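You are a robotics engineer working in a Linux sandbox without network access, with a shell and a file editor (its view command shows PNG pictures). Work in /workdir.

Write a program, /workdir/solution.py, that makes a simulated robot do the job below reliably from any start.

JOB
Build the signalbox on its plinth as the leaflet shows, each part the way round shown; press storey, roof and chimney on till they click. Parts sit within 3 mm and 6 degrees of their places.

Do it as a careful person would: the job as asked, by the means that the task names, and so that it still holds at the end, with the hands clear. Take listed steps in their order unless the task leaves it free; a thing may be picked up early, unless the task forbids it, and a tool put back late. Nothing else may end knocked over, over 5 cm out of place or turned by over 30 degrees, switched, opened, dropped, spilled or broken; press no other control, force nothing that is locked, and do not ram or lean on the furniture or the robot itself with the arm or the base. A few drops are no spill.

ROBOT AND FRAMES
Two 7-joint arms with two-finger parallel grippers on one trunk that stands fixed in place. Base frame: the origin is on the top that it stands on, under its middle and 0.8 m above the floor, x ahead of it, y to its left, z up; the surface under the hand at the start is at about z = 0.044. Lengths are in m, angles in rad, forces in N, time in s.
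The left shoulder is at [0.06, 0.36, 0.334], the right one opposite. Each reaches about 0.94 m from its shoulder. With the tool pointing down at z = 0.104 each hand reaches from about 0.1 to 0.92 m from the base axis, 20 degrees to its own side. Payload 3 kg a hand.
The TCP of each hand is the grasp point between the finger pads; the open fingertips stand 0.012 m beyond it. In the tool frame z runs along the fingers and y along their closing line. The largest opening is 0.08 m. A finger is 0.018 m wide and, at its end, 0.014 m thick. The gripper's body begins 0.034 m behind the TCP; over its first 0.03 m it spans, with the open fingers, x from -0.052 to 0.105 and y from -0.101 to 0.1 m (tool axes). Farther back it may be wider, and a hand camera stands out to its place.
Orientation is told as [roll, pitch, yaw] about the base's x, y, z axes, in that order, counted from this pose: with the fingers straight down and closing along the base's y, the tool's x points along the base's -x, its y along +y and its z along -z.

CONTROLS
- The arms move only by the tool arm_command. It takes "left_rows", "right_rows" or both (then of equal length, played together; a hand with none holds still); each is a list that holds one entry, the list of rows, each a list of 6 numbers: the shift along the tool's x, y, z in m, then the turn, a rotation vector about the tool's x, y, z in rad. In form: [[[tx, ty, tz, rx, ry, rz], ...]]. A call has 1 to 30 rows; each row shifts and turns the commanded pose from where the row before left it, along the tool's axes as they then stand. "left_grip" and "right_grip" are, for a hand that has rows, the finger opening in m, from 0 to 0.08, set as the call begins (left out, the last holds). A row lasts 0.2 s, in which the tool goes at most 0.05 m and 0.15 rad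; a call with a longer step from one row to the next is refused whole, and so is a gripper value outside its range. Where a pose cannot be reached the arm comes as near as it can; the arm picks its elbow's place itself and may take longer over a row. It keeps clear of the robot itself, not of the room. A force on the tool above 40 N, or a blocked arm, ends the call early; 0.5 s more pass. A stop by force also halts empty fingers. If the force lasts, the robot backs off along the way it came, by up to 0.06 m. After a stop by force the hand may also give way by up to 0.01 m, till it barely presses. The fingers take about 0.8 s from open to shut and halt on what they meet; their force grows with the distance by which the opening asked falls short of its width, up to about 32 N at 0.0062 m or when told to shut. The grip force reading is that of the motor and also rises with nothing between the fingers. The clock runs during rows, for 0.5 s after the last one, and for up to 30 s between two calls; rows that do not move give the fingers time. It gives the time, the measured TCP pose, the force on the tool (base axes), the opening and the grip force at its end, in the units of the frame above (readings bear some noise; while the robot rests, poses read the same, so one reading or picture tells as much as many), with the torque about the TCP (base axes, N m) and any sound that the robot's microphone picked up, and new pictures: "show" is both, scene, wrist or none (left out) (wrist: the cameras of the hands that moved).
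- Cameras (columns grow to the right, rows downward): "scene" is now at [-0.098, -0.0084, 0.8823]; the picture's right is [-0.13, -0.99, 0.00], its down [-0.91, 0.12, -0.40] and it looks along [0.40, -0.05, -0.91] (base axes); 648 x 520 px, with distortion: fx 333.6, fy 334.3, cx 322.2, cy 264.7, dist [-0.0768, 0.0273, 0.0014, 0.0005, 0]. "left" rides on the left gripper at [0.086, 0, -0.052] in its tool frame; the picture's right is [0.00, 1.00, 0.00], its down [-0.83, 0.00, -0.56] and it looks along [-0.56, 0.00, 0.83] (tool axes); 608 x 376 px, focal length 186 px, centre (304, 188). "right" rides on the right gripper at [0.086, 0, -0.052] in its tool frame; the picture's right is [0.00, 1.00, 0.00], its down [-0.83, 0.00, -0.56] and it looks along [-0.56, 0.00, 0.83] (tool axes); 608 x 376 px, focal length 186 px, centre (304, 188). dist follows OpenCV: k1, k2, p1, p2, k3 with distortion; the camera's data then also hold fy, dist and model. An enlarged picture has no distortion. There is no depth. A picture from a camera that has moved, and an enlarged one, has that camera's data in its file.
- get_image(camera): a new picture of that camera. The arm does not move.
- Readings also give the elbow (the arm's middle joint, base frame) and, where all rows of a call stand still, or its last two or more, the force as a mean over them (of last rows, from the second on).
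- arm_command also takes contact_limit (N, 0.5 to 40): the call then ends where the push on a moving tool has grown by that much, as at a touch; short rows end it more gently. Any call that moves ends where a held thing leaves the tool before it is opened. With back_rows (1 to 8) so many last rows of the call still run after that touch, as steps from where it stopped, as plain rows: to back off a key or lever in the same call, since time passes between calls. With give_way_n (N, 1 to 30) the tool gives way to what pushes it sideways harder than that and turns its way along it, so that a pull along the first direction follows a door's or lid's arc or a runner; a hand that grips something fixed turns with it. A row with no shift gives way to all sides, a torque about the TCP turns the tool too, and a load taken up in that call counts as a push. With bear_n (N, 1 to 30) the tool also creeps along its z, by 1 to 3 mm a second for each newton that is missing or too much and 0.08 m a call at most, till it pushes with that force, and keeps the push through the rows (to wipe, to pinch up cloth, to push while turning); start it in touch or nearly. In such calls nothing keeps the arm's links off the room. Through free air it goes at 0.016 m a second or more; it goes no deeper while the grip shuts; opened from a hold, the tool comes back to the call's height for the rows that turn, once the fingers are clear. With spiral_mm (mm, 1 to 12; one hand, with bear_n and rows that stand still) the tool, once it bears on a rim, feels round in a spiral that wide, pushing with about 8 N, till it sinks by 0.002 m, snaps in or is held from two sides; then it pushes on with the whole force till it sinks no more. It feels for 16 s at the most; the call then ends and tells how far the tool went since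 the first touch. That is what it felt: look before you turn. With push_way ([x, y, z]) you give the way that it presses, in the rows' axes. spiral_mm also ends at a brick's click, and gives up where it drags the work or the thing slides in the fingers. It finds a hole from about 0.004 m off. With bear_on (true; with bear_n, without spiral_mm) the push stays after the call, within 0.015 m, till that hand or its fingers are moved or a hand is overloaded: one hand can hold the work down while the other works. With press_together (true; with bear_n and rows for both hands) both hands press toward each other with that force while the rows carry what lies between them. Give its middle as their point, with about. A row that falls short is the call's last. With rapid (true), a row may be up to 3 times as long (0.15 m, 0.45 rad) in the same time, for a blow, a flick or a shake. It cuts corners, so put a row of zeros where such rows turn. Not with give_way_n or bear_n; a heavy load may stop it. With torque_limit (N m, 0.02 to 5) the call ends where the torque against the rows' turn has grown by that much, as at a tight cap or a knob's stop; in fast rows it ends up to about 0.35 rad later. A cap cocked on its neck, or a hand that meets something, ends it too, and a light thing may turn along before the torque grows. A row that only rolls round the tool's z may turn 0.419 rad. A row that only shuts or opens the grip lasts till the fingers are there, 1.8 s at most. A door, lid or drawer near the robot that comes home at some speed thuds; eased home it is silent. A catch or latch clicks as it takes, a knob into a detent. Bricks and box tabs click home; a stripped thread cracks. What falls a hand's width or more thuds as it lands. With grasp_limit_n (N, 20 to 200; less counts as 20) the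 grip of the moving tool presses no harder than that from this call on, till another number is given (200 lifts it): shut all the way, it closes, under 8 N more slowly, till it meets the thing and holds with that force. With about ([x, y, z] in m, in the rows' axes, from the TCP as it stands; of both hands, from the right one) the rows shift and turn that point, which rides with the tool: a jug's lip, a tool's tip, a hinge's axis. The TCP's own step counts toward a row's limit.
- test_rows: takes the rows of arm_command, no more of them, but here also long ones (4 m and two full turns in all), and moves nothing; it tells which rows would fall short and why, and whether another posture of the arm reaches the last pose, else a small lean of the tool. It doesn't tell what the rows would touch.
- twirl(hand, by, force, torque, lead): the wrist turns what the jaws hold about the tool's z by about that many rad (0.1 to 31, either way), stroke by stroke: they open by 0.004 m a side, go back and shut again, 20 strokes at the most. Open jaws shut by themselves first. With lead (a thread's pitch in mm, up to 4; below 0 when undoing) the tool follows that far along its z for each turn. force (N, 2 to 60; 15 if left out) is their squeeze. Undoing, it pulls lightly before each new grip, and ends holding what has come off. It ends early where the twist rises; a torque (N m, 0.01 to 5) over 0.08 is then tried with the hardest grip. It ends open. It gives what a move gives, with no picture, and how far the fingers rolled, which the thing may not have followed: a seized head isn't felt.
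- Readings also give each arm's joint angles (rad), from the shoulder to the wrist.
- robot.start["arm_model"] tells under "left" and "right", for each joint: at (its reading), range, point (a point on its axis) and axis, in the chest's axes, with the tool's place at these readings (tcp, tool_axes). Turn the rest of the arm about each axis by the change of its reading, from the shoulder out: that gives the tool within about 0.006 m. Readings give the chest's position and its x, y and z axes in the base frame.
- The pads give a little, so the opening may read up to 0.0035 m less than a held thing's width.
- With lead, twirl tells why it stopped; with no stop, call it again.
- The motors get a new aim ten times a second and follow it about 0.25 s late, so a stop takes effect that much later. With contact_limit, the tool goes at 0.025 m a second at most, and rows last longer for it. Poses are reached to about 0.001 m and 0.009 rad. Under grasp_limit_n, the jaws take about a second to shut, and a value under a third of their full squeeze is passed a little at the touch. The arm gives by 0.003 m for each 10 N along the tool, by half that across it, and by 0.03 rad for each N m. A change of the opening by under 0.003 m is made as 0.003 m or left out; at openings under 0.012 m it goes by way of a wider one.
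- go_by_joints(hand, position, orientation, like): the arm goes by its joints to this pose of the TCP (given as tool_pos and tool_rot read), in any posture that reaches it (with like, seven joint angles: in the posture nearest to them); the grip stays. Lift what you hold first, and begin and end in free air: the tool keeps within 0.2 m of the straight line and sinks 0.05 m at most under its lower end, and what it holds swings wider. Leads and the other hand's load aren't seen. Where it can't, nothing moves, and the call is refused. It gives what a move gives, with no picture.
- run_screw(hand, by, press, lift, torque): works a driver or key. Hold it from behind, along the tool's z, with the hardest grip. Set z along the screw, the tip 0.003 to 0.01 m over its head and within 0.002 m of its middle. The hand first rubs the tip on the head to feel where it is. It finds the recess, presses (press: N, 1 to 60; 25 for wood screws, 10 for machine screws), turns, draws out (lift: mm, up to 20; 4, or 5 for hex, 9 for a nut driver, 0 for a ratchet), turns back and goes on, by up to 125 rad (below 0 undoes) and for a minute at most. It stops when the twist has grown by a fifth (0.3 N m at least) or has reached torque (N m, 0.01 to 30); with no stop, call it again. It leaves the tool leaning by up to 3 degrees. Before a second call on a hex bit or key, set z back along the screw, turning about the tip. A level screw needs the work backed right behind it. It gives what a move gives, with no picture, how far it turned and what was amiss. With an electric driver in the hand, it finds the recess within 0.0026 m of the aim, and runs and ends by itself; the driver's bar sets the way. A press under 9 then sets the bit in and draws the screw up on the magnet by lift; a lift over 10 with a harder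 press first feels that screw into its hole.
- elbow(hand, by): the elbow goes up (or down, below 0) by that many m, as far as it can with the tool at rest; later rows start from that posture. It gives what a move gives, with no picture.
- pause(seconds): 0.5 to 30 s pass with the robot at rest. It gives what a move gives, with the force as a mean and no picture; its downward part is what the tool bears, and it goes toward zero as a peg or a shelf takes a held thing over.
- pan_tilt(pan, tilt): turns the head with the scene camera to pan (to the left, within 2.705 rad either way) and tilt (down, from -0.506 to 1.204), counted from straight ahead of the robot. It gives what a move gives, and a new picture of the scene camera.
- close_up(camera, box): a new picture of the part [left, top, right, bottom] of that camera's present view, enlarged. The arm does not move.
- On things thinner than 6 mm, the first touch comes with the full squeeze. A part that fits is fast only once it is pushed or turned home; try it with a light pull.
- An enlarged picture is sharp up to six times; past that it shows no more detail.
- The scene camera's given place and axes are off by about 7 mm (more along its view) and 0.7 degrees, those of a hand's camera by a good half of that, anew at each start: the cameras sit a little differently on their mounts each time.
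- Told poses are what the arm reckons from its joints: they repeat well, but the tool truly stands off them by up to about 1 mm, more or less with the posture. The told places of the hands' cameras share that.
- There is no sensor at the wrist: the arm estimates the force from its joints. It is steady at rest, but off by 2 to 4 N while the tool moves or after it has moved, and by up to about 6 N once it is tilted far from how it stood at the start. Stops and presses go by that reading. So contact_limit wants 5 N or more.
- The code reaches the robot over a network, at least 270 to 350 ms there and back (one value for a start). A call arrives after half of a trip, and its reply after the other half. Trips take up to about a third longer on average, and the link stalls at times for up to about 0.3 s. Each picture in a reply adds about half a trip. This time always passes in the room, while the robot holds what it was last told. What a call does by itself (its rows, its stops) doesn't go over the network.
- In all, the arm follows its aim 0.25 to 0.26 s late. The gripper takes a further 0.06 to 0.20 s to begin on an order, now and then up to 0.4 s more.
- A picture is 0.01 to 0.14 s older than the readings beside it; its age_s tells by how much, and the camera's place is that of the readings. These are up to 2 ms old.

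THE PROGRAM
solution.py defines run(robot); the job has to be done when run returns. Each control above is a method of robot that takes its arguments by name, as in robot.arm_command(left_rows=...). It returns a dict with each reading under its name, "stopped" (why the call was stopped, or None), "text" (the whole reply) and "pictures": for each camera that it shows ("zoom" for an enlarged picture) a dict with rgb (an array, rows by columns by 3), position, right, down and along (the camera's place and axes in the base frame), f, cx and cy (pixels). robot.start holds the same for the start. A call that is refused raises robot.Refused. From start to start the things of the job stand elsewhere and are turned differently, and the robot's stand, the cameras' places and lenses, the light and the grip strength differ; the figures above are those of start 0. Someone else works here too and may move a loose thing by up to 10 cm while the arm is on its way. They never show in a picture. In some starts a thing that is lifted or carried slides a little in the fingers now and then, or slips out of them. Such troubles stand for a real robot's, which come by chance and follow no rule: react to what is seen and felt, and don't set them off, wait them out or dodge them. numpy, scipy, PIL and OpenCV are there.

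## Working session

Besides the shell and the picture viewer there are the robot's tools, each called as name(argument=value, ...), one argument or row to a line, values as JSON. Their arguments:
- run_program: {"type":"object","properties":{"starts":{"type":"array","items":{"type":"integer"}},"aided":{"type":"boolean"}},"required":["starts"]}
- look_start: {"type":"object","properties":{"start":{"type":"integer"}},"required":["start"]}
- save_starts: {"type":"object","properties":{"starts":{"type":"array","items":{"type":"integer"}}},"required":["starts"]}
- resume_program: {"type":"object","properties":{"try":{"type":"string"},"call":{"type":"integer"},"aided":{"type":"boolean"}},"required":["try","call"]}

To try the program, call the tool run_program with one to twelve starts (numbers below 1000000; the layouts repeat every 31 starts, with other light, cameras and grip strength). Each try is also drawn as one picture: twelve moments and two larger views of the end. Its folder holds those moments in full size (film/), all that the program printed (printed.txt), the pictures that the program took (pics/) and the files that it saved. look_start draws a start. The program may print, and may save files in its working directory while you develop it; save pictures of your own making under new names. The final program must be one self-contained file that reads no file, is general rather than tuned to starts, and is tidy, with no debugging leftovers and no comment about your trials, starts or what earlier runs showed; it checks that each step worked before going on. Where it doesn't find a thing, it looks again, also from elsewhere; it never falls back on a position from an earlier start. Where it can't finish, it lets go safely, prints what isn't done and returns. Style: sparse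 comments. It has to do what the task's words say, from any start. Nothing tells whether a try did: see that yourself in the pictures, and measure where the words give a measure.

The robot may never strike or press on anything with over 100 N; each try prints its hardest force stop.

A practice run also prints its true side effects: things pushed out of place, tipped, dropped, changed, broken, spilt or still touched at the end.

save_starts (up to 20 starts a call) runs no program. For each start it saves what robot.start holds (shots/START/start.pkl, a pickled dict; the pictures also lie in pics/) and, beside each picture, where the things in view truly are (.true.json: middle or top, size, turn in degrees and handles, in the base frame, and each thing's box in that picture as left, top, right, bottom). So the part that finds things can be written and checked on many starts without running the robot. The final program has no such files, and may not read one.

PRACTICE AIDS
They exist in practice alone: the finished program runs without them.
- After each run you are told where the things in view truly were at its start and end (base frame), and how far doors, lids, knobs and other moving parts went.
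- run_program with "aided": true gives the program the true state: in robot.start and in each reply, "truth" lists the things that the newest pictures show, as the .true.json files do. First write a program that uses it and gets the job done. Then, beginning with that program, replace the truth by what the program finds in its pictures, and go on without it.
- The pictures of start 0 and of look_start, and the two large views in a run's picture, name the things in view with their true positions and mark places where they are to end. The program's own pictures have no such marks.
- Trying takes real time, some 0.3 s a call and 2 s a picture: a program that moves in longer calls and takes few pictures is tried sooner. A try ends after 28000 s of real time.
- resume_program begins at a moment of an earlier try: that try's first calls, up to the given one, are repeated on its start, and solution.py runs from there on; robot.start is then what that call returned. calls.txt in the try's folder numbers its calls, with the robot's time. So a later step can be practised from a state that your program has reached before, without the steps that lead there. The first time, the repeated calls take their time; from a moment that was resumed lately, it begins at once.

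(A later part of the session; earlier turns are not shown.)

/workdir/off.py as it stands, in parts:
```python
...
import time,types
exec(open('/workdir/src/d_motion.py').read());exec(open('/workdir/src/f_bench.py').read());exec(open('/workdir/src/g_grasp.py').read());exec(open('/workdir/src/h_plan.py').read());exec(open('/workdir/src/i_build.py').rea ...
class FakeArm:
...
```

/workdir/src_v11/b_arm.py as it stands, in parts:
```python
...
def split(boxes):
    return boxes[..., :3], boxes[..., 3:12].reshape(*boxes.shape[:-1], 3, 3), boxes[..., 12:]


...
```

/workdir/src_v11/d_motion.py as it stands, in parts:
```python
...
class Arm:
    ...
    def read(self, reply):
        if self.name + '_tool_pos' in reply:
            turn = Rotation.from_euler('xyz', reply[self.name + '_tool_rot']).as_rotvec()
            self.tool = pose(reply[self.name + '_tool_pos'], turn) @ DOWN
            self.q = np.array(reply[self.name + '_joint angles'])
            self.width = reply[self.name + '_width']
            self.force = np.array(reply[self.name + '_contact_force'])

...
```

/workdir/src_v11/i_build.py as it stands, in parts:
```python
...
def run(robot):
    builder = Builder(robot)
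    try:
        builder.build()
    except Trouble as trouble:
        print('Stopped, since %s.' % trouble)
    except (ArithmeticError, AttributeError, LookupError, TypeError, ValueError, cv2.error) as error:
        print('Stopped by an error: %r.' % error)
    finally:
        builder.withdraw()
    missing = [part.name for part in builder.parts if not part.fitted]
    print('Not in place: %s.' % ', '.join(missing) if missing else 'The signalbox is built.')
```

run_program(
  starts=[403,404,405,406,407,408],
)

```text
start 403: the program ran to its end; ended at 1458 s after 738 calls; force stops 0; side effects: none; picture: runs/043_start403/film.png
truly, at the start (base frame, m): long blind wall middle [0.497, 0.26, 0.044], turned -90.0 degrees; short blind wall middle [0.407, 0.26, 0.044], turned -90.0 degrees; door wall middle [0.362, 0.26, 0.044], turned -90.0 degrees; window wall middle [0.452, 0.26, 0.044], turned -90.0 degrees; plank floor middle [0.194, 0.246, 0.02], turned 1.0 degrees; lever frame middle [0.17, 0.054, 0.02], turned 85.0 degrees; black model heater middle [0.257, -0.31, 0.036], turned -90.0 degrees; green staircase middle [0.332, 0.018, 0.046], turned 151.0 degrees; glazed storey middle [0.27, 0.138, 0.042], turned 91.0 degrees; slate roof middle [0.242, -0.054, 0.031], turned -105.0 degrees; brick chimney middle [0.243, -0.459, 0.022], turned -154.0 degrees; tied bundle of pipes middle [0.577, -0.116, 0.072], turned -90.0 degrees; leaflet middle [0.44, -0.257, 0.147], turned -90.0 degrees; digger stick middle [0.629, -0.412, 0.229], turned to -0.0 degrees (shut 0.0, open 28.0); bucket rocker middle [0.603, -0.405, 0.184], turned to -0.0 degrees (shut 0.0, open 80.0); bucket link middle [0.595, -0.403, 0.173], turned to 0.0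 degrees (shut 0.0, open 80.0)
truly, at the end (base frame, m): long blind wall middle [0.456, 0.08, 0.054], turned 90.0 degrees; short blind wall middle [0.43, 0.028, 0.054], turned -180.0 degrees; door wall middle [0.43, 0.132, 0.054], turned 180.0 degrees; window wall middle [0.403, 0.079, 0.054], turned -90.0 degrees; plank floor middle [0.43, 0.08, 0.088], turned -90.0 degrees; lever frame middle [0.421, 0.074, 0.108], turned 90.0 degrees; black model heater middle [0.441, 0.116, 0.11], turned -75.0 degrees; green staircase middle [0.425, 0.006, 0.056], turned -90.0 degrees; glazed storey middle [0.43, 0.08, 0.116], turned -90.0 degrees; slate roof middle [0.43, 0.08, 0.156], turned -90.0 degrees; brick chimney middle [0.43, 0.11, 0.185], turned 180.0 degrees
truly, parts that move: digger stick turns from 0 (shut) to 28 (open) degrees: -0 at the start, -0 to -0 on the way, -0 at the end; bucket rocker turns from 0 (shut) to 80 (open) degrees: -0 at the start, -0 to -0 on the way, -0 at the end; bucket link turns from 0 (shut) to 80 (open) degrees: 0 at the start, 0 to 0 on the way, 0 at the end; stick push rod turns from 0 (shut) to 80 (open) degrees: 0 at the start, 0 to 0 on the way, 0 at the end; servo horn turns from 0 (shut) to 80 (open) degrees: -0 at the start, -0 to -0 on the way, -0 at the end; yellow wagon fourth wheelset turns from 0 (shut) to 360 (open) degrees: -0 at the start, -0 to -0 on the way, -0 at the end; servo push rod turns from 0 (shut) to 80 (open) degrees: 0 at the start, 0 to 0 on the way, 0 at the end; yellow wagon third wheelset turns from 0 (shut) to 360 (open) degrees: -0 at the start, -0 to -0 on the way, -0 at the end
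Trying again, since the door wall slipped out of the fingers.
Trying again, since the floor is no longer where it was.
The signalbox is built.

start 404: the program ran to its end; ended at 1619 s after 813 calls; force stops 0; side effects: none; picture: runs/043_start404/film.png
truly, at the start (base frame, m): long blind wall middle [0.497, 0.21, 0.044], turned -90.0 degrees; short blind wall middle [0.407, 0.21, 0.044], turned -90.0 degrees; door wall middle [0.362, 0.21, 0.044], turned -90.0 degrees; window wall middle [0.452, 0.21, 0.044], turned -90.0 degrees; plank floor middle [0.179, 0.252, 0.018], turned 53.0 degrees; lever frame middle [0.17, -0.296, 0.02], turned -78.0 degrees; black model heater middle [0.257, -0.36, 0.036], turned -90.0 degrees; green staircase middle [0.296, -0.286, 0.046], turned -17.0 degrees; glazed storey middle [0.16, 0.036, 0.028], turned -81.0 degrees; slate roof middle [0.169, -0.118, 0.021], turned -88.0 degrees; brick chimney middle [0.313, -0.474, 0.022], turned 68.0 degrees; tied bundle of pipes middle [0.577, -0.166, 0.072], turned -90.0 degrees; leaflet middle [0.44, -0.307, 0.147], turned -90.0 degrees; pipe with the small wire loop middle [0.613, -0.155, 0.071], turned -90.0 degrees; yellow wagon middle [0.594, -0.172, 0.04], turned -90.0 degrees; digger stick middle [0.629, -0.462, 0.229], turned to -0.0 degrees (shut 0.0, open 28.0)
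truly, at the end (base frame, m): long blind wall middle [0.456, 0.029, 0.054], turned -90.0 degrees; short blind wall middle [0.43, -0.022, 0.054], turned 180.0 degrees; door wall middle [0.43, 0.082, 0.054], turned -180.0 degrees; window wall middle [0.404, 0.029, 0.054], turned -90.0 degrees; plank floor middle [0.431, 0.03, 0.088], turned -90.0 degrees; lever frame middle [0.422, 0.024, 0.108], turned 90.0 degrees; black model heater middle [0.442, 0.066, 0.11], turned -67.0 degrees; green staircase middle [0.425, -0.044, 0.056], turned -90.0 degrees; glazed storey middle [0.431, 0.03, 0.116], turned -90.0 degrees; slate roof middle [0.431, 0.03, 0.156], turned -90.0 degrees; brick chimney middle [0.431, 0.06, 0.185], turned 0.0 degrees
truly, parts that move: digger stick turns from 0 (shut) to 28 (open) degrees: -0 at the start, -0 to -0 on the way, -0 at the end; yellow wagon fourth wheelset turns from 0 (shut) to 360 (open) degrees: -0 at the start, -0 to -0 on the way, -0 at the end; yellow wagon third wheelset turns from 0 (shut) to 360 (open) degrees: -0 at the start, -0 to -0 on the way, -0 at the end; servo push rod turns from 0 (shut) to 80 (open) degrees: 0 at the start, 0 to 0 on the way, 0 at the end; bucket link turns from 0 (shut) to 80 (open) degrees: 0 at the start, 0 to 0 on the way, 0 at the end; bucket rocker turns from 0 (shut) to 80 (open) degrees: -0 at the start, -0 to -0 on the way, -0 at the end; servo horn turns from 0 (shut) to 80 (open) degrees: -0 at the start, -0 to -0 on the way, -0 at the end; stick push rod turns from 0 (shut) to 80 (open) degrees: 0 at the start, 0 to 0 on the way, 0 at the end
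Trying again, since the floor shifted in the fingers.
Trying again, since the floor slipped out of the fingers.
The signalbox is built.

start 405: the program ran to its end; ended at 1321 s after 651 calls; force stops 0; side effects: none; picture: runs/043_start405/film.png
truly, at the start (base frame, m): long blind wall middle [0.497, 0.26, 0.044], turned -90.0 degrees; short blind wall middle [0.407, 0.26, 0.044], turned -90.0 degrees; door wall middle [0.362, 0.26, 0.044], turned -90.0 degrees; window wall middle [0.452, 0.26, 0.044], turned -90.0 degrees; plank floor middle [0.173, 0.205, 0.013], turned 78.0 degrees; lever frame middle [0.158, -0.042, 0.02], turned 126.0 degrees; black model heater middle [0.253, -0.455, 0.036], turned 141.0 degrees; green staircase middle [0.161, -0.225, 0.032], turned -67.0 degrees; glazed storey middle [0.295, 0.103, 0.042], turned -17.0 degrees; slate roof middle [0.269, -0.048, 0.031], turned -90.0 degrees; brick chimney middle [0.273, -0.273, 0.022], turned -175.0 degrees; digger stick middle [0.628, -0.412, 0.229], turned to -0.0 degrees (shut 0.0, open 28.0); leaflet middle [0.44, -0.257, 0.147], turned -90.0 degrees; bucket rocker middle [0.603, -0.405, 0.184], turned to -0.0 degrees (shut 0.0, open 80.0); bucket link middle [0.594, -0.403, 0.173], turned to 0.0 degrees (shut 0.0, open 80.0); stick push rod middle [0.655, -0.417, 0.261], turned to 0.0 degrees (shut 0.0, open 80.0)
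truly, at the end (base frame, m): long blind wall middle [0.456, 0.08, 0.054], turned 90.0 degrees; short blind wall middle [0.43, 0.028, 0.054], turned -180.0 degrees; window wall middle [0.404, 0.08, 0.054], turned -90.0 degrees; plank floor middle [0.43, 0.08, 0.088], turned -90.0 degrees; lever frame middle [0.421, 0.074, 0.108], turned 90.0 degrees; black model heater middle [0.441, 0.116, 0.11], turned 61.0 degrees; green staircase middle [0.425, 0.007, 0.056], turned -90.0 degrees; glazed storey middle [0.43, 0.08, 0.116], turned -90.0 degrees; slate roof middle [0.43, 0.08, 0.157], turned -90.0 degrees; brick chimney middle [0.43, 0.11, 0.185], turned 0.0 degrees
truly, parts that move: digger stick turns from 0 (shut) to 28 (open) degrees: -0 at the start, -0 to -0 on the way, -0 at the end; bucket rocker turns from 0 (shut) to 80 (open) degrees: -0 at the start, -0 to -0 on the way, -0 at the end; bucket link turns from 0 (shut) to 80 (open) degrees: 0 at the start, 0 to 0 on the way, 0 at the end; stick push rod turns from 0 (shut) to 80 (open) degrees: 0 at the start, 0 to 0 on the way, 0 at the end; servo horn turns from 0 (shut) to 80 (open) degrees: -0 at the start, -0 to -0 on the way, -0 at the end; yellow wagon fourth wheelset turns from 0 (shut) to 360 (open) degrees: -0 at the start, -0 to -0 on the way, -0 at the end; servo push rod turns from 0 (shut) to 80 (open) degrees: 0 at the start, 0 to 0 on the way, 0 at the end; yellow wagon third wheelset turns from 0 (shut) to 360 (open) degrees: -0 at the start, -0 to -0 on the way, -0 at the end
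The signalbox is built.

start 406: the program ran to its end; ended at 1130 s after 549 calls; force stops 0; side effects: none; picture: runs/043_start406/film.png
truly, at the start (base frame, m): long blind wall middle [0.497, 0.26, 0.044], turned -90.0 degrees; short blind wall middle [0.407, 0.26, 0.044], turned -90.0 degrees; door wall middle [0.362, 0.26, 0.044], turned -90.0 degrees; window wall middle [0.452, 0.26, 0.044], turned -90.0 degrees; plank floor middle [0.189, 0.273, 0.019], turned 41.0 degrees; lever frame middle [0.261, 0.053, 0.034], turned -45.0 degrees; black model heater middle [0.257, -0.31, 0.036], turned -90.0 degrees; green staircase middle [0.179, -0.016, 0.039], turned 132.0 degrees; glazed storey middle [0.159, 0.142, 0.036], turned 172.0 degrees; slate roof middle [0.197, -0.19, 0.029], turned 11.0 degrees; brick chimney middle [0.322, -0.306, 0.022], turned -1.0 degrees; tied bundle of pipes middle [0.577, -0.116, 0.072], turned -90.0 degrees; pipe with the small wire loop middle [0.613, -0.105, 0.071], turned -90.0 degrees; yellow wagon middle [0.594, -0.122, 0.04], turned -90.0 degrees; model yard hut middle [0.691, -0.086, 0.075], turned -90.0 degrees; leaflet middle [0.44, -0.257, 0.147], turned -90.0 degrees
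truly, at the end (base frame, m): long blind wall middle [0.456, 0.08, 0.054], turned -90.0 degrees; short blind wall middle [0.429, 0.028, 0.054], turned -179.0 degrees; door wall middle [0.429, 0.132, 0.054], turned 180.0 degrees; window wall middle [0.404, 0.08, 0.054], turned -90.0 degrees; plank floor middle [0.43, 0.08, 0.088], turned -90.0 degrees; lever frame middle [0.421, 0.074, 0.108], turned -90.0 degrees; black model heater middle [0.44, 0.116, 0.11], turned -89.0 degrees; green staircase middle [0.425, 0.007, 0.056], turned -90.0 degrees; glazed storey middle [0.43, 0.08, 0.116], turned -90.0 degrees; slate roof middle [0.43, 0.08, 0.157], turned -90.0 degrees; brick chimney middle [0.43, 0.11, 0.185], turned 0.0 degrees
truly, parts that move: yellow wagon fourth wheelset turns from 0 (shut) to 360 (open) degrees: -0 at the start, -0 to -0 on the way, -0 at the end; bucket link turns from 0 (shut) to 80 (open) degrees: 0 at the start, 0 to 0 on the way, 0 at the end; servo push rod turns from 0 (shut) to 80 (open) degrees: 0 at the start, 0 to 0 on the way, 0 at the end; bucket rocker turns from 0 (shut) to 80 (open) degrees: -0 at the start, -0 to -0 on the way, -0 at the end; digger stick turns from 0 (shut) to 28 (open) degrees: -0 at the start, -0 to -0 on the way, -0 at the end; yellow wagon third wheelset turns from 0 (shut) to 360 (open) degrees: -0 at the start, -0 to -0 on the way, -0 at the end; stick push rod turns from 0 (shut) to 80 (open) degrees: 0 at the start, 0 to 0 on the way, 0 at the end; stick servo horn turns from 0 (shut) to 80 (open) degrees: -0 at the start, -0 to -0 on the way, -0 at the end
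The signalbox is built.

start 407: the program ran to its end; ended at 1240 s after 623 calls; force stops 0; side effects: none; picture: runs/043_start407/film.png
truly, at the start (base frame, m): long blind wall middle [0.497, 0.26, 0.044], turned -90.0 degrees; short blind wall middle [0.407, 0.26, 0.044], turned -90.0 degrees; door wall middle [0.362, 0.26, 0.044], turned -90.0 degrees; window wall middle [0.452, 0.26, 0.044], turned -90.0 degrees; plank floor middle [0.271, 0.308, 0.023], turned 179.0 degrees; lever frame middle [0.162, -0.251, 0.02], turned -155.0 degrees; black model heater middle [0.257, -0.31, 0.036], turned -90.0 degrees; green staircase middle [0.183, -0.161, 0.032], turned 25.0 degrees; glazed storey middle [0.176, 0.169, 0.037], turned 112.0 degrees; slate roof middle [0.217, -0.029, 0.031], turned 110.0 degrees; brick chimney middle [0.278, -0.403, 0.022], turned 35.0 degrees; stick push rod middle [0.655, -0.417, 0.261], turned to 0.0 degrees (shut 0.0, open 80.0); digger stick middle [0.629, -0.412, 0.229], turned to -0.0 degrees (shut 0.0, open 28.0); servo horn middle [0.626, -0.425, 0.238], turned to -0.0 degrees (shut 0.0, open 80.0); stick servo horn middle [0.661, -0.42, 0.237], turned to -0.0 degrees (shut 0.0, open 80.0); servo push rod middle [0.612, -0.422, 0.214], turned to 0.0 degrees (shut 0.0, open 80.0)
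truly, at the end (base frame, m): long blind wall middle [0.456, 0.081, 0.054], turned -90.0 degrees; short blind wall middle [0.43, 0.029, 0.054], turned 180.0 degrees; door wall middle [0.43, 0.133, 0.054], turned 180.0 degrees; window wall middle [0.404, 0.08, 0.054], turned -90.0 degrees; plank floor middle [0.43, 0.081, 0.088], turned -90.0 degrees; lever frame middle [0.422, 0.075, 0.108], turned -90.0 degrees; black model heater middle [0.442, 0.117, 0.11], turned -87.0 degrees; green staircase middle [0.425, 0.007, 0.056], turned -90.0 degrees; glazed storey middle [0.43, 0.081, 0.116], turned -90.0 degrees; slate roof middle [0.43, 0.081, 0.157], turned -90.0 degrees; brick chimney middle [0.431, 0.111, 0.185], turned 179.0 degrees
truly, parts that move: stick push rod turns from 0 (shut) to 80 (open) degrees: 0 at the start, 0 to 0 on the way, 0 at the end; digger stick turns from 0 (shut) to 28 (open) degrees: -0 at the start, -0 to -0 on the way, -0 at the end; servo horn turns from 0 (shut) to 80 (open) degrees: -0 at the start, -0 to -0 on the way, -0 at the end; stick servo horn turns from 0 (shut) to 80 (open) degrees: -0 at the start, -0 to -0 on the way, -0 at the end; servo push rod turns from 0 (shut) to 80 (open) degrees: 0 at the start, 0 to 0 on the way, 0 at the end; yellow wagon fourth wheelset turns from 0 (shut) to 360 (open) degrees: -0 at the start, -0 to -0 on the way, -0 at the end; bucket link turns from 0 (shut) to 80 (open) degrees: 0 at the start, 0 to 0 on the way, 0 at the end; bucket rocker turns from 0 (shut) to 80 (open) degrees: -0 at the start, -0 to -0 on the way, -0 at the end
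Trying again, since the floor is no longer where it was.
The signalbox is built.

start 408: the program ran to its end; ended at 1506 s after 784 calls; force stops 0; side effects: none; picture: runs/043_start408/film.png
truly, at the start (base frame, m): long blind wall middle [0.497, 0.26, 0.044], turned -90.0 degrees; short blind wall middle [0.407, 0.26, 0.044], turned -90.0 degrees; door wall middle [0.362, 0.26, 0.044], turned -90.0 degrees; window wall middle [0.452, 0.26, 0.044], turned -90.0 degrees; plank floor middle [0.372, 0.359, 0.018], turned 82.0 degrees; lever frame middle [0.211, -0.278, 0.034], turned 135.0 degrees; black model heater middle [0.257, -0.31, 0.036], turned -90.0 degrees; green staircase middle [0.293, -0.175, 0.046], turned 125.0 degrees; glazed storey middle [0.161, 0.17, 0.036], turned -174.0 degrees; slate roof middle [0.164, -0.067, 0.021], turned 83.0 degrees; brick chimney middle [0.261, -0.429, 0.022], turned 146.0 degrees; tied bundle of pipes middle [0.577, -0.116, 0.072], turned -90.0 degrees; pipe with the small wire loop middle [0.613, -0.105, 0.071], turned -90.0 degrees; model yard hut middle [0.691, -0.086, 0.075], turned -90.0 degrees; model goods shed middle [0.755, -0.15, 0.085], turned -90.0 degrees; yellow wagon middle [0.594, -0.122, 0.04], turned -90.0 degrees
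truly, at the end (base frame, m): long blind wall middle [0.456, 0.08, 0.054], turned -90.0 degrees; short blind wall middle [0.43, 0.028, 0.054], turned -180.0 degrees; door wall middle [0.43, 0.133, 0.054], turned 0.0 degrees; window wall middle [0.403, 0.08, 0.054], turned -90.0 degrees; plank floor middle [0.429, 0.08, 0.088], turned -89.0 degrees; lever frame middle [0.421, 0.074, 0.108], turned 91.0 degrees; black model heater middle [0.44, 0.117, 0.11], turned -76.0 degrees; green staircase middle [0.425, 0.007, 0.056], turned -90.0 degrees; glazed storey middle [0.429, 0.081, 0.116], turned -89.0 degrees; slate roof middle [0.429, 0.081, 0.156], turned -89.0 degrees; brick chimney middle [0.429, 0.111, 0.185], turned 180.0 degrees
truly, parts that move: yellow wagon fourth wheelset turns from 0 (shut) to 360 (open) degrees: -0 at the start, -0 to -0 on the way, -0 at the end; bucket link turns from 0 (shut) to 80 (open) degrees: 0 at the start, 0 to 0 on the way, 0 at the end; servo push rod turns from 0 (shut) to 80 (open) degrees: 0 at the start, 0 to 0 on the way, 0 at the end; bucket rocker turns from 0 (shut) to 80 (open) degrees: -0 at the start, -0 to -0 on the way, -0 at the end; digger stick turns from 0 (shut) to 28 (open) degrees: -0 at the start, -0 to -0 on the way, -0 at the end; yellow wagon third wheelset turns from 0 (shut) to 360 (open) degrees: -0 at the start, -0 to -0 on the way, -0 at the end; stick push rod turns from 0 (shut) to 80 (open) degrees: 0 at the start, 0 to 0 on the way, 0 at the end; yellow wagon coupling loop turns from 0 (shut) to 50 (open) degrees: -0 at the start, -0 to -0 on the way, -0 at the end
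Trying again, since the lever frame slipped out of the fingers.
The signalbox is built.
```

```bash
cd /workdir && ls runs/043_start405 runs/043_start405/pics | head -20; ls runs/043_start405/pics/*.png | wc -l
cat > last.py <<'E'
import sys,glob,cv2,numpy as np
rows=[]
for r in sys.argv[2:]:
    F=sorted(glob.glob(f'runs/{r}/pics/*.png'));ims=[]
    for k in map(int,sys.argv[1].split(',')):
        im=cv2.resize(cv2.imread(F[k]),(456,282));im=np.clip(255*(im/255.)**0.8,0,255).astype(np.uint8)
        cv2.putText(im,r[4:]+' '+F[k].split('/')[-1],(3,14),0,0.5,(0,255,255));ims.append(im)
    rows.append(np.hstack(ims))
cv2.imwrite('v/a.png',np.vstack(rows))
E
python3 last.py -4,-3,-2,-1 043_start403 043_start404 043_start405 043_start408
```

```text
runs/043_start405:
calls.txt
film
film.png
pics
printed.txt
solution.py

runs/043_start405/pics:
000_left.json
000_left.png
000_right.json
000_right.png
000_scene.json
000_scene.png
007_zoom.json
007_zoom.png
010_zoom.json
010_zoom.png
012_zoom.json
146
```

View /workdir/v/a.png

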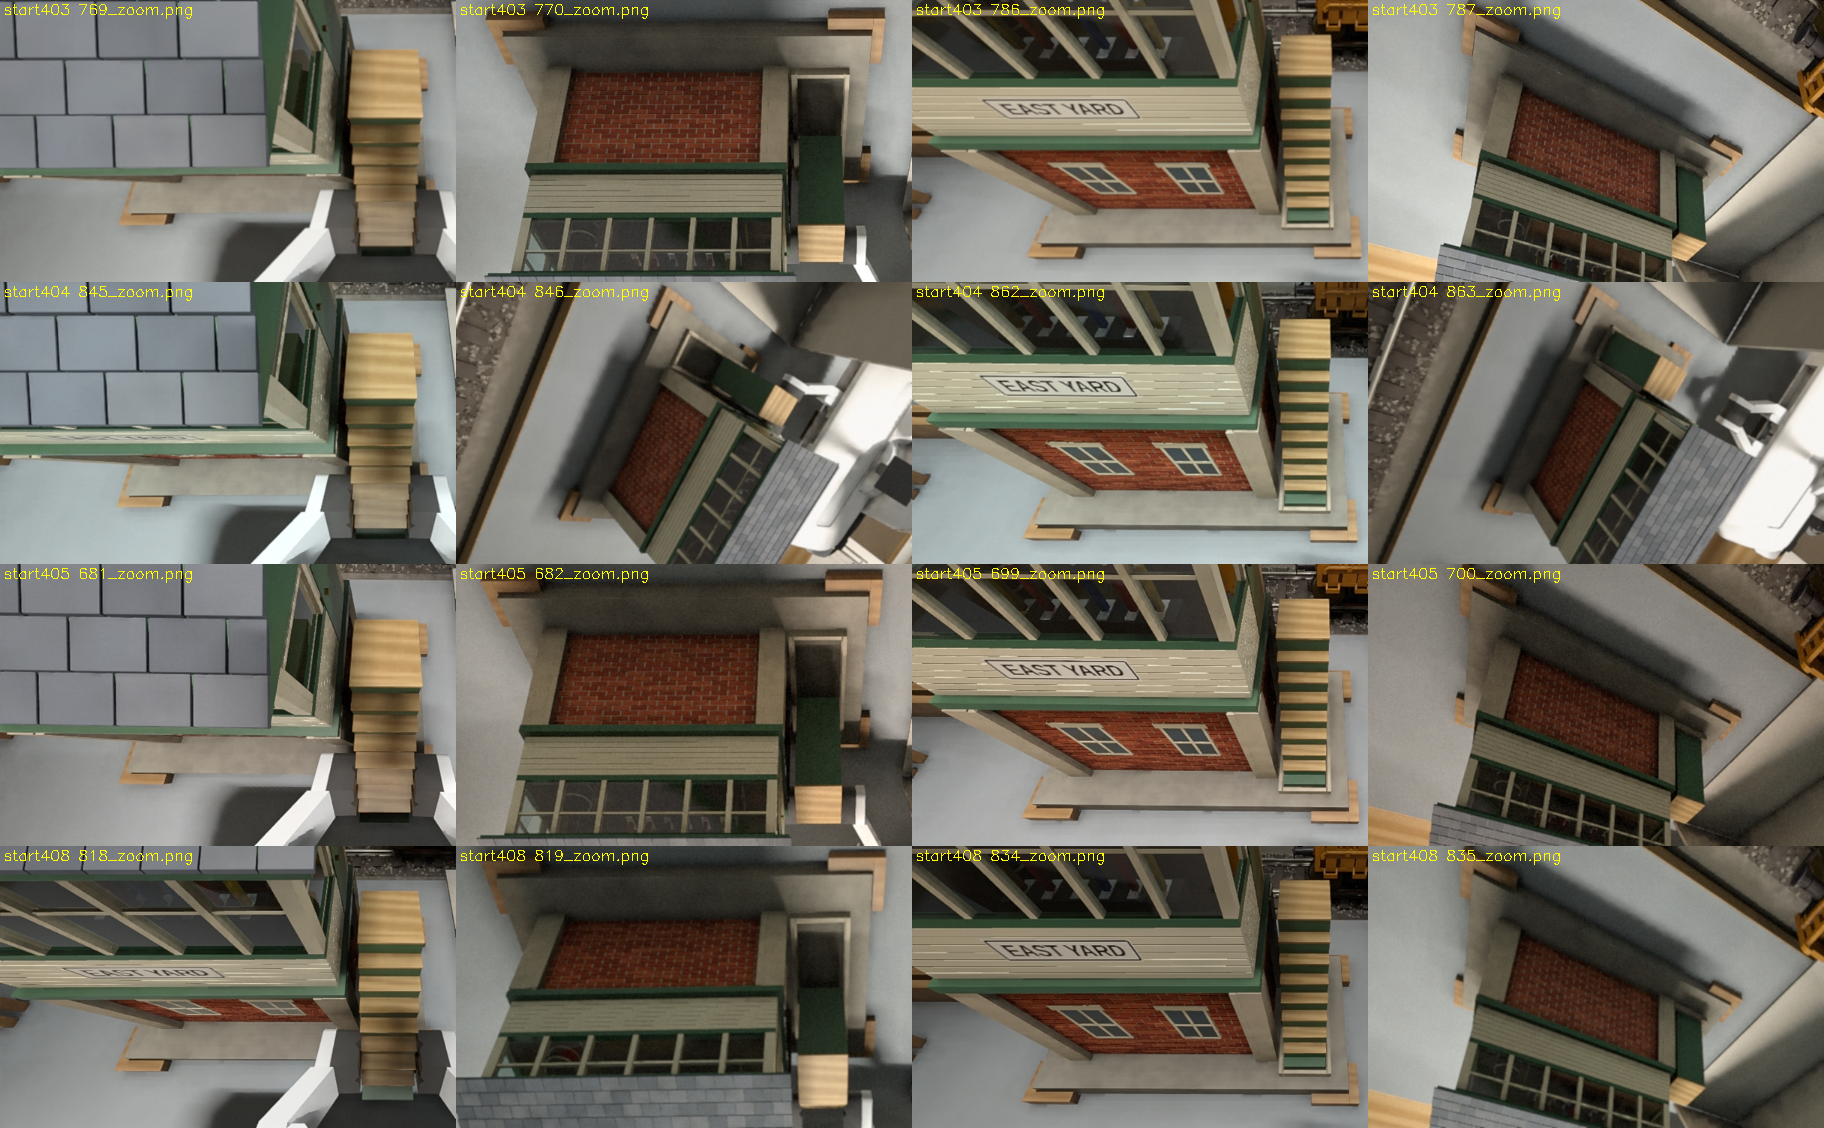

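```bash
cd /workdir && cat > sheet.py <<'E'
import sys,glob,cv2,numpy as np
rows=[]
for a in sys.argv[1:]:
    r,lo,hi,st=a.split(':');F=sorted(glob.glob(f'runs/{r}/pics/*zoom.png'));ims=[]
    for k in range(int(lo),int(hi),int(st)):
        im=cv2.resize(cv2.imread(F[k]),(228,141),interpolation=cv2.INTER_AREA);im=np.clip(255*(im/255.)**0.75,0,255).astype(np.uint8)
        cv2.putText(im,'%s %d'%(r[9:],k),(3,14),0,0.45,(0,255,255));ims.append(im)
    while len(ims)%8: ims.append(0*ims[0])
    rows+=[np.hstack(ims[i:i+8]) for i in range(0,len(ims),8)]
cv2.imwrite('v/a.png',np.vstack(rows))
E
python3 sheet.py 043_start405:54:70:1 043_start408:54:70:1 043_start403:56:80:1; head -5 runs/043_start405/calls.txt; grep -c . runs/043_start405/calls.txt; grep -i -c "snap" runs/043_start405/calls.txt
```

```text
1 3.4 s arm_command
2 6.6 s go_by_joints
3 10.9 s arm_command
4 12.7 s go_by_joints
5 13.0 s close_up
651
0
```

View /workdir/v/a.png

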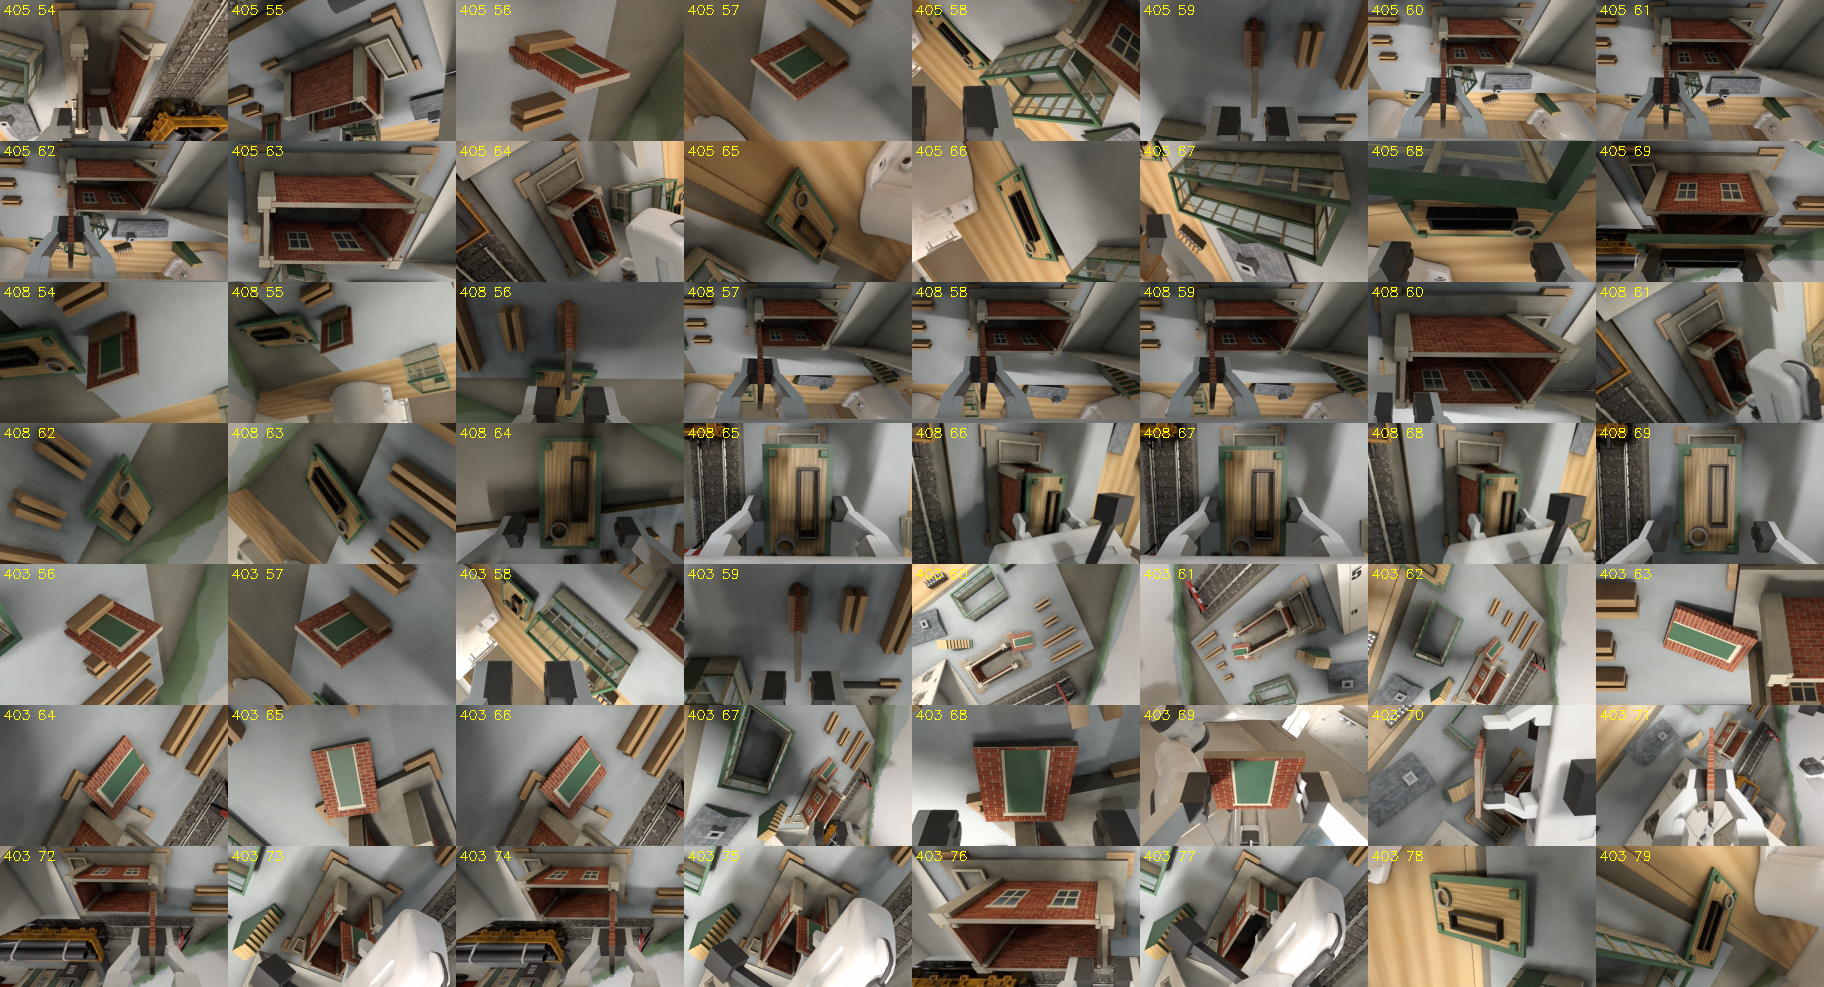

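```bash
cd /workdir && python3 - <<'E'
def sub(f,a,b):
    s=open(f).read();assert s.count(a)==1,(f,a,s.count(a));open(f,'w').write(s.replace(a,b))
sub('src/i_build.py','''    missing = [part.name for part in builder.parts if not part.fitted]
''','''    for part in builder.parts:
        if part.fitted and part.clicks and not part.clicked:
            print('The %s is pressed down to its place, but no click was heard.' % part.name)
    missing = [part.name for part in builder.parts if not part.fitted]
''')
E
python3 build_final.py && cp final.py solution.py && cp final.py final_v4.py && diff final_v3.py final_v4.py; grep -n "clicks" src/b_arm.py src/d_motion.py
python3 - <<'E'
import glob,cv2,numpy as np
F=sorted(glob.glob('/workdir/runs/043_start403/pics/*zoom.png'))
cv2.imwrite('/workdir/v/a.png',np.hstack([np.clip(255*(cv2.imread(F[k])/255.)**0.7,0,255).astype(np.uint8) for k in (68,75,77)]))
E
```

```text
2617 lines; longest 120
never read: ['_']
push {'row'}
2611a2612,2614
>     for part in builder.parts:
>         if part.fitted and part.clicks and not part.clicked:
>             print('The %s is pressed down to its place, but no click was heard.' % part.name)
src/d_motion.py:341:        self.arms, self.clock, self.clicks, self.shaken = [self.left, self.right], 0.0, 0, False
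src/d_motion.py:350:        self.clicks += any('snap' in sound or 'click' in sound for sound in sounds)
```

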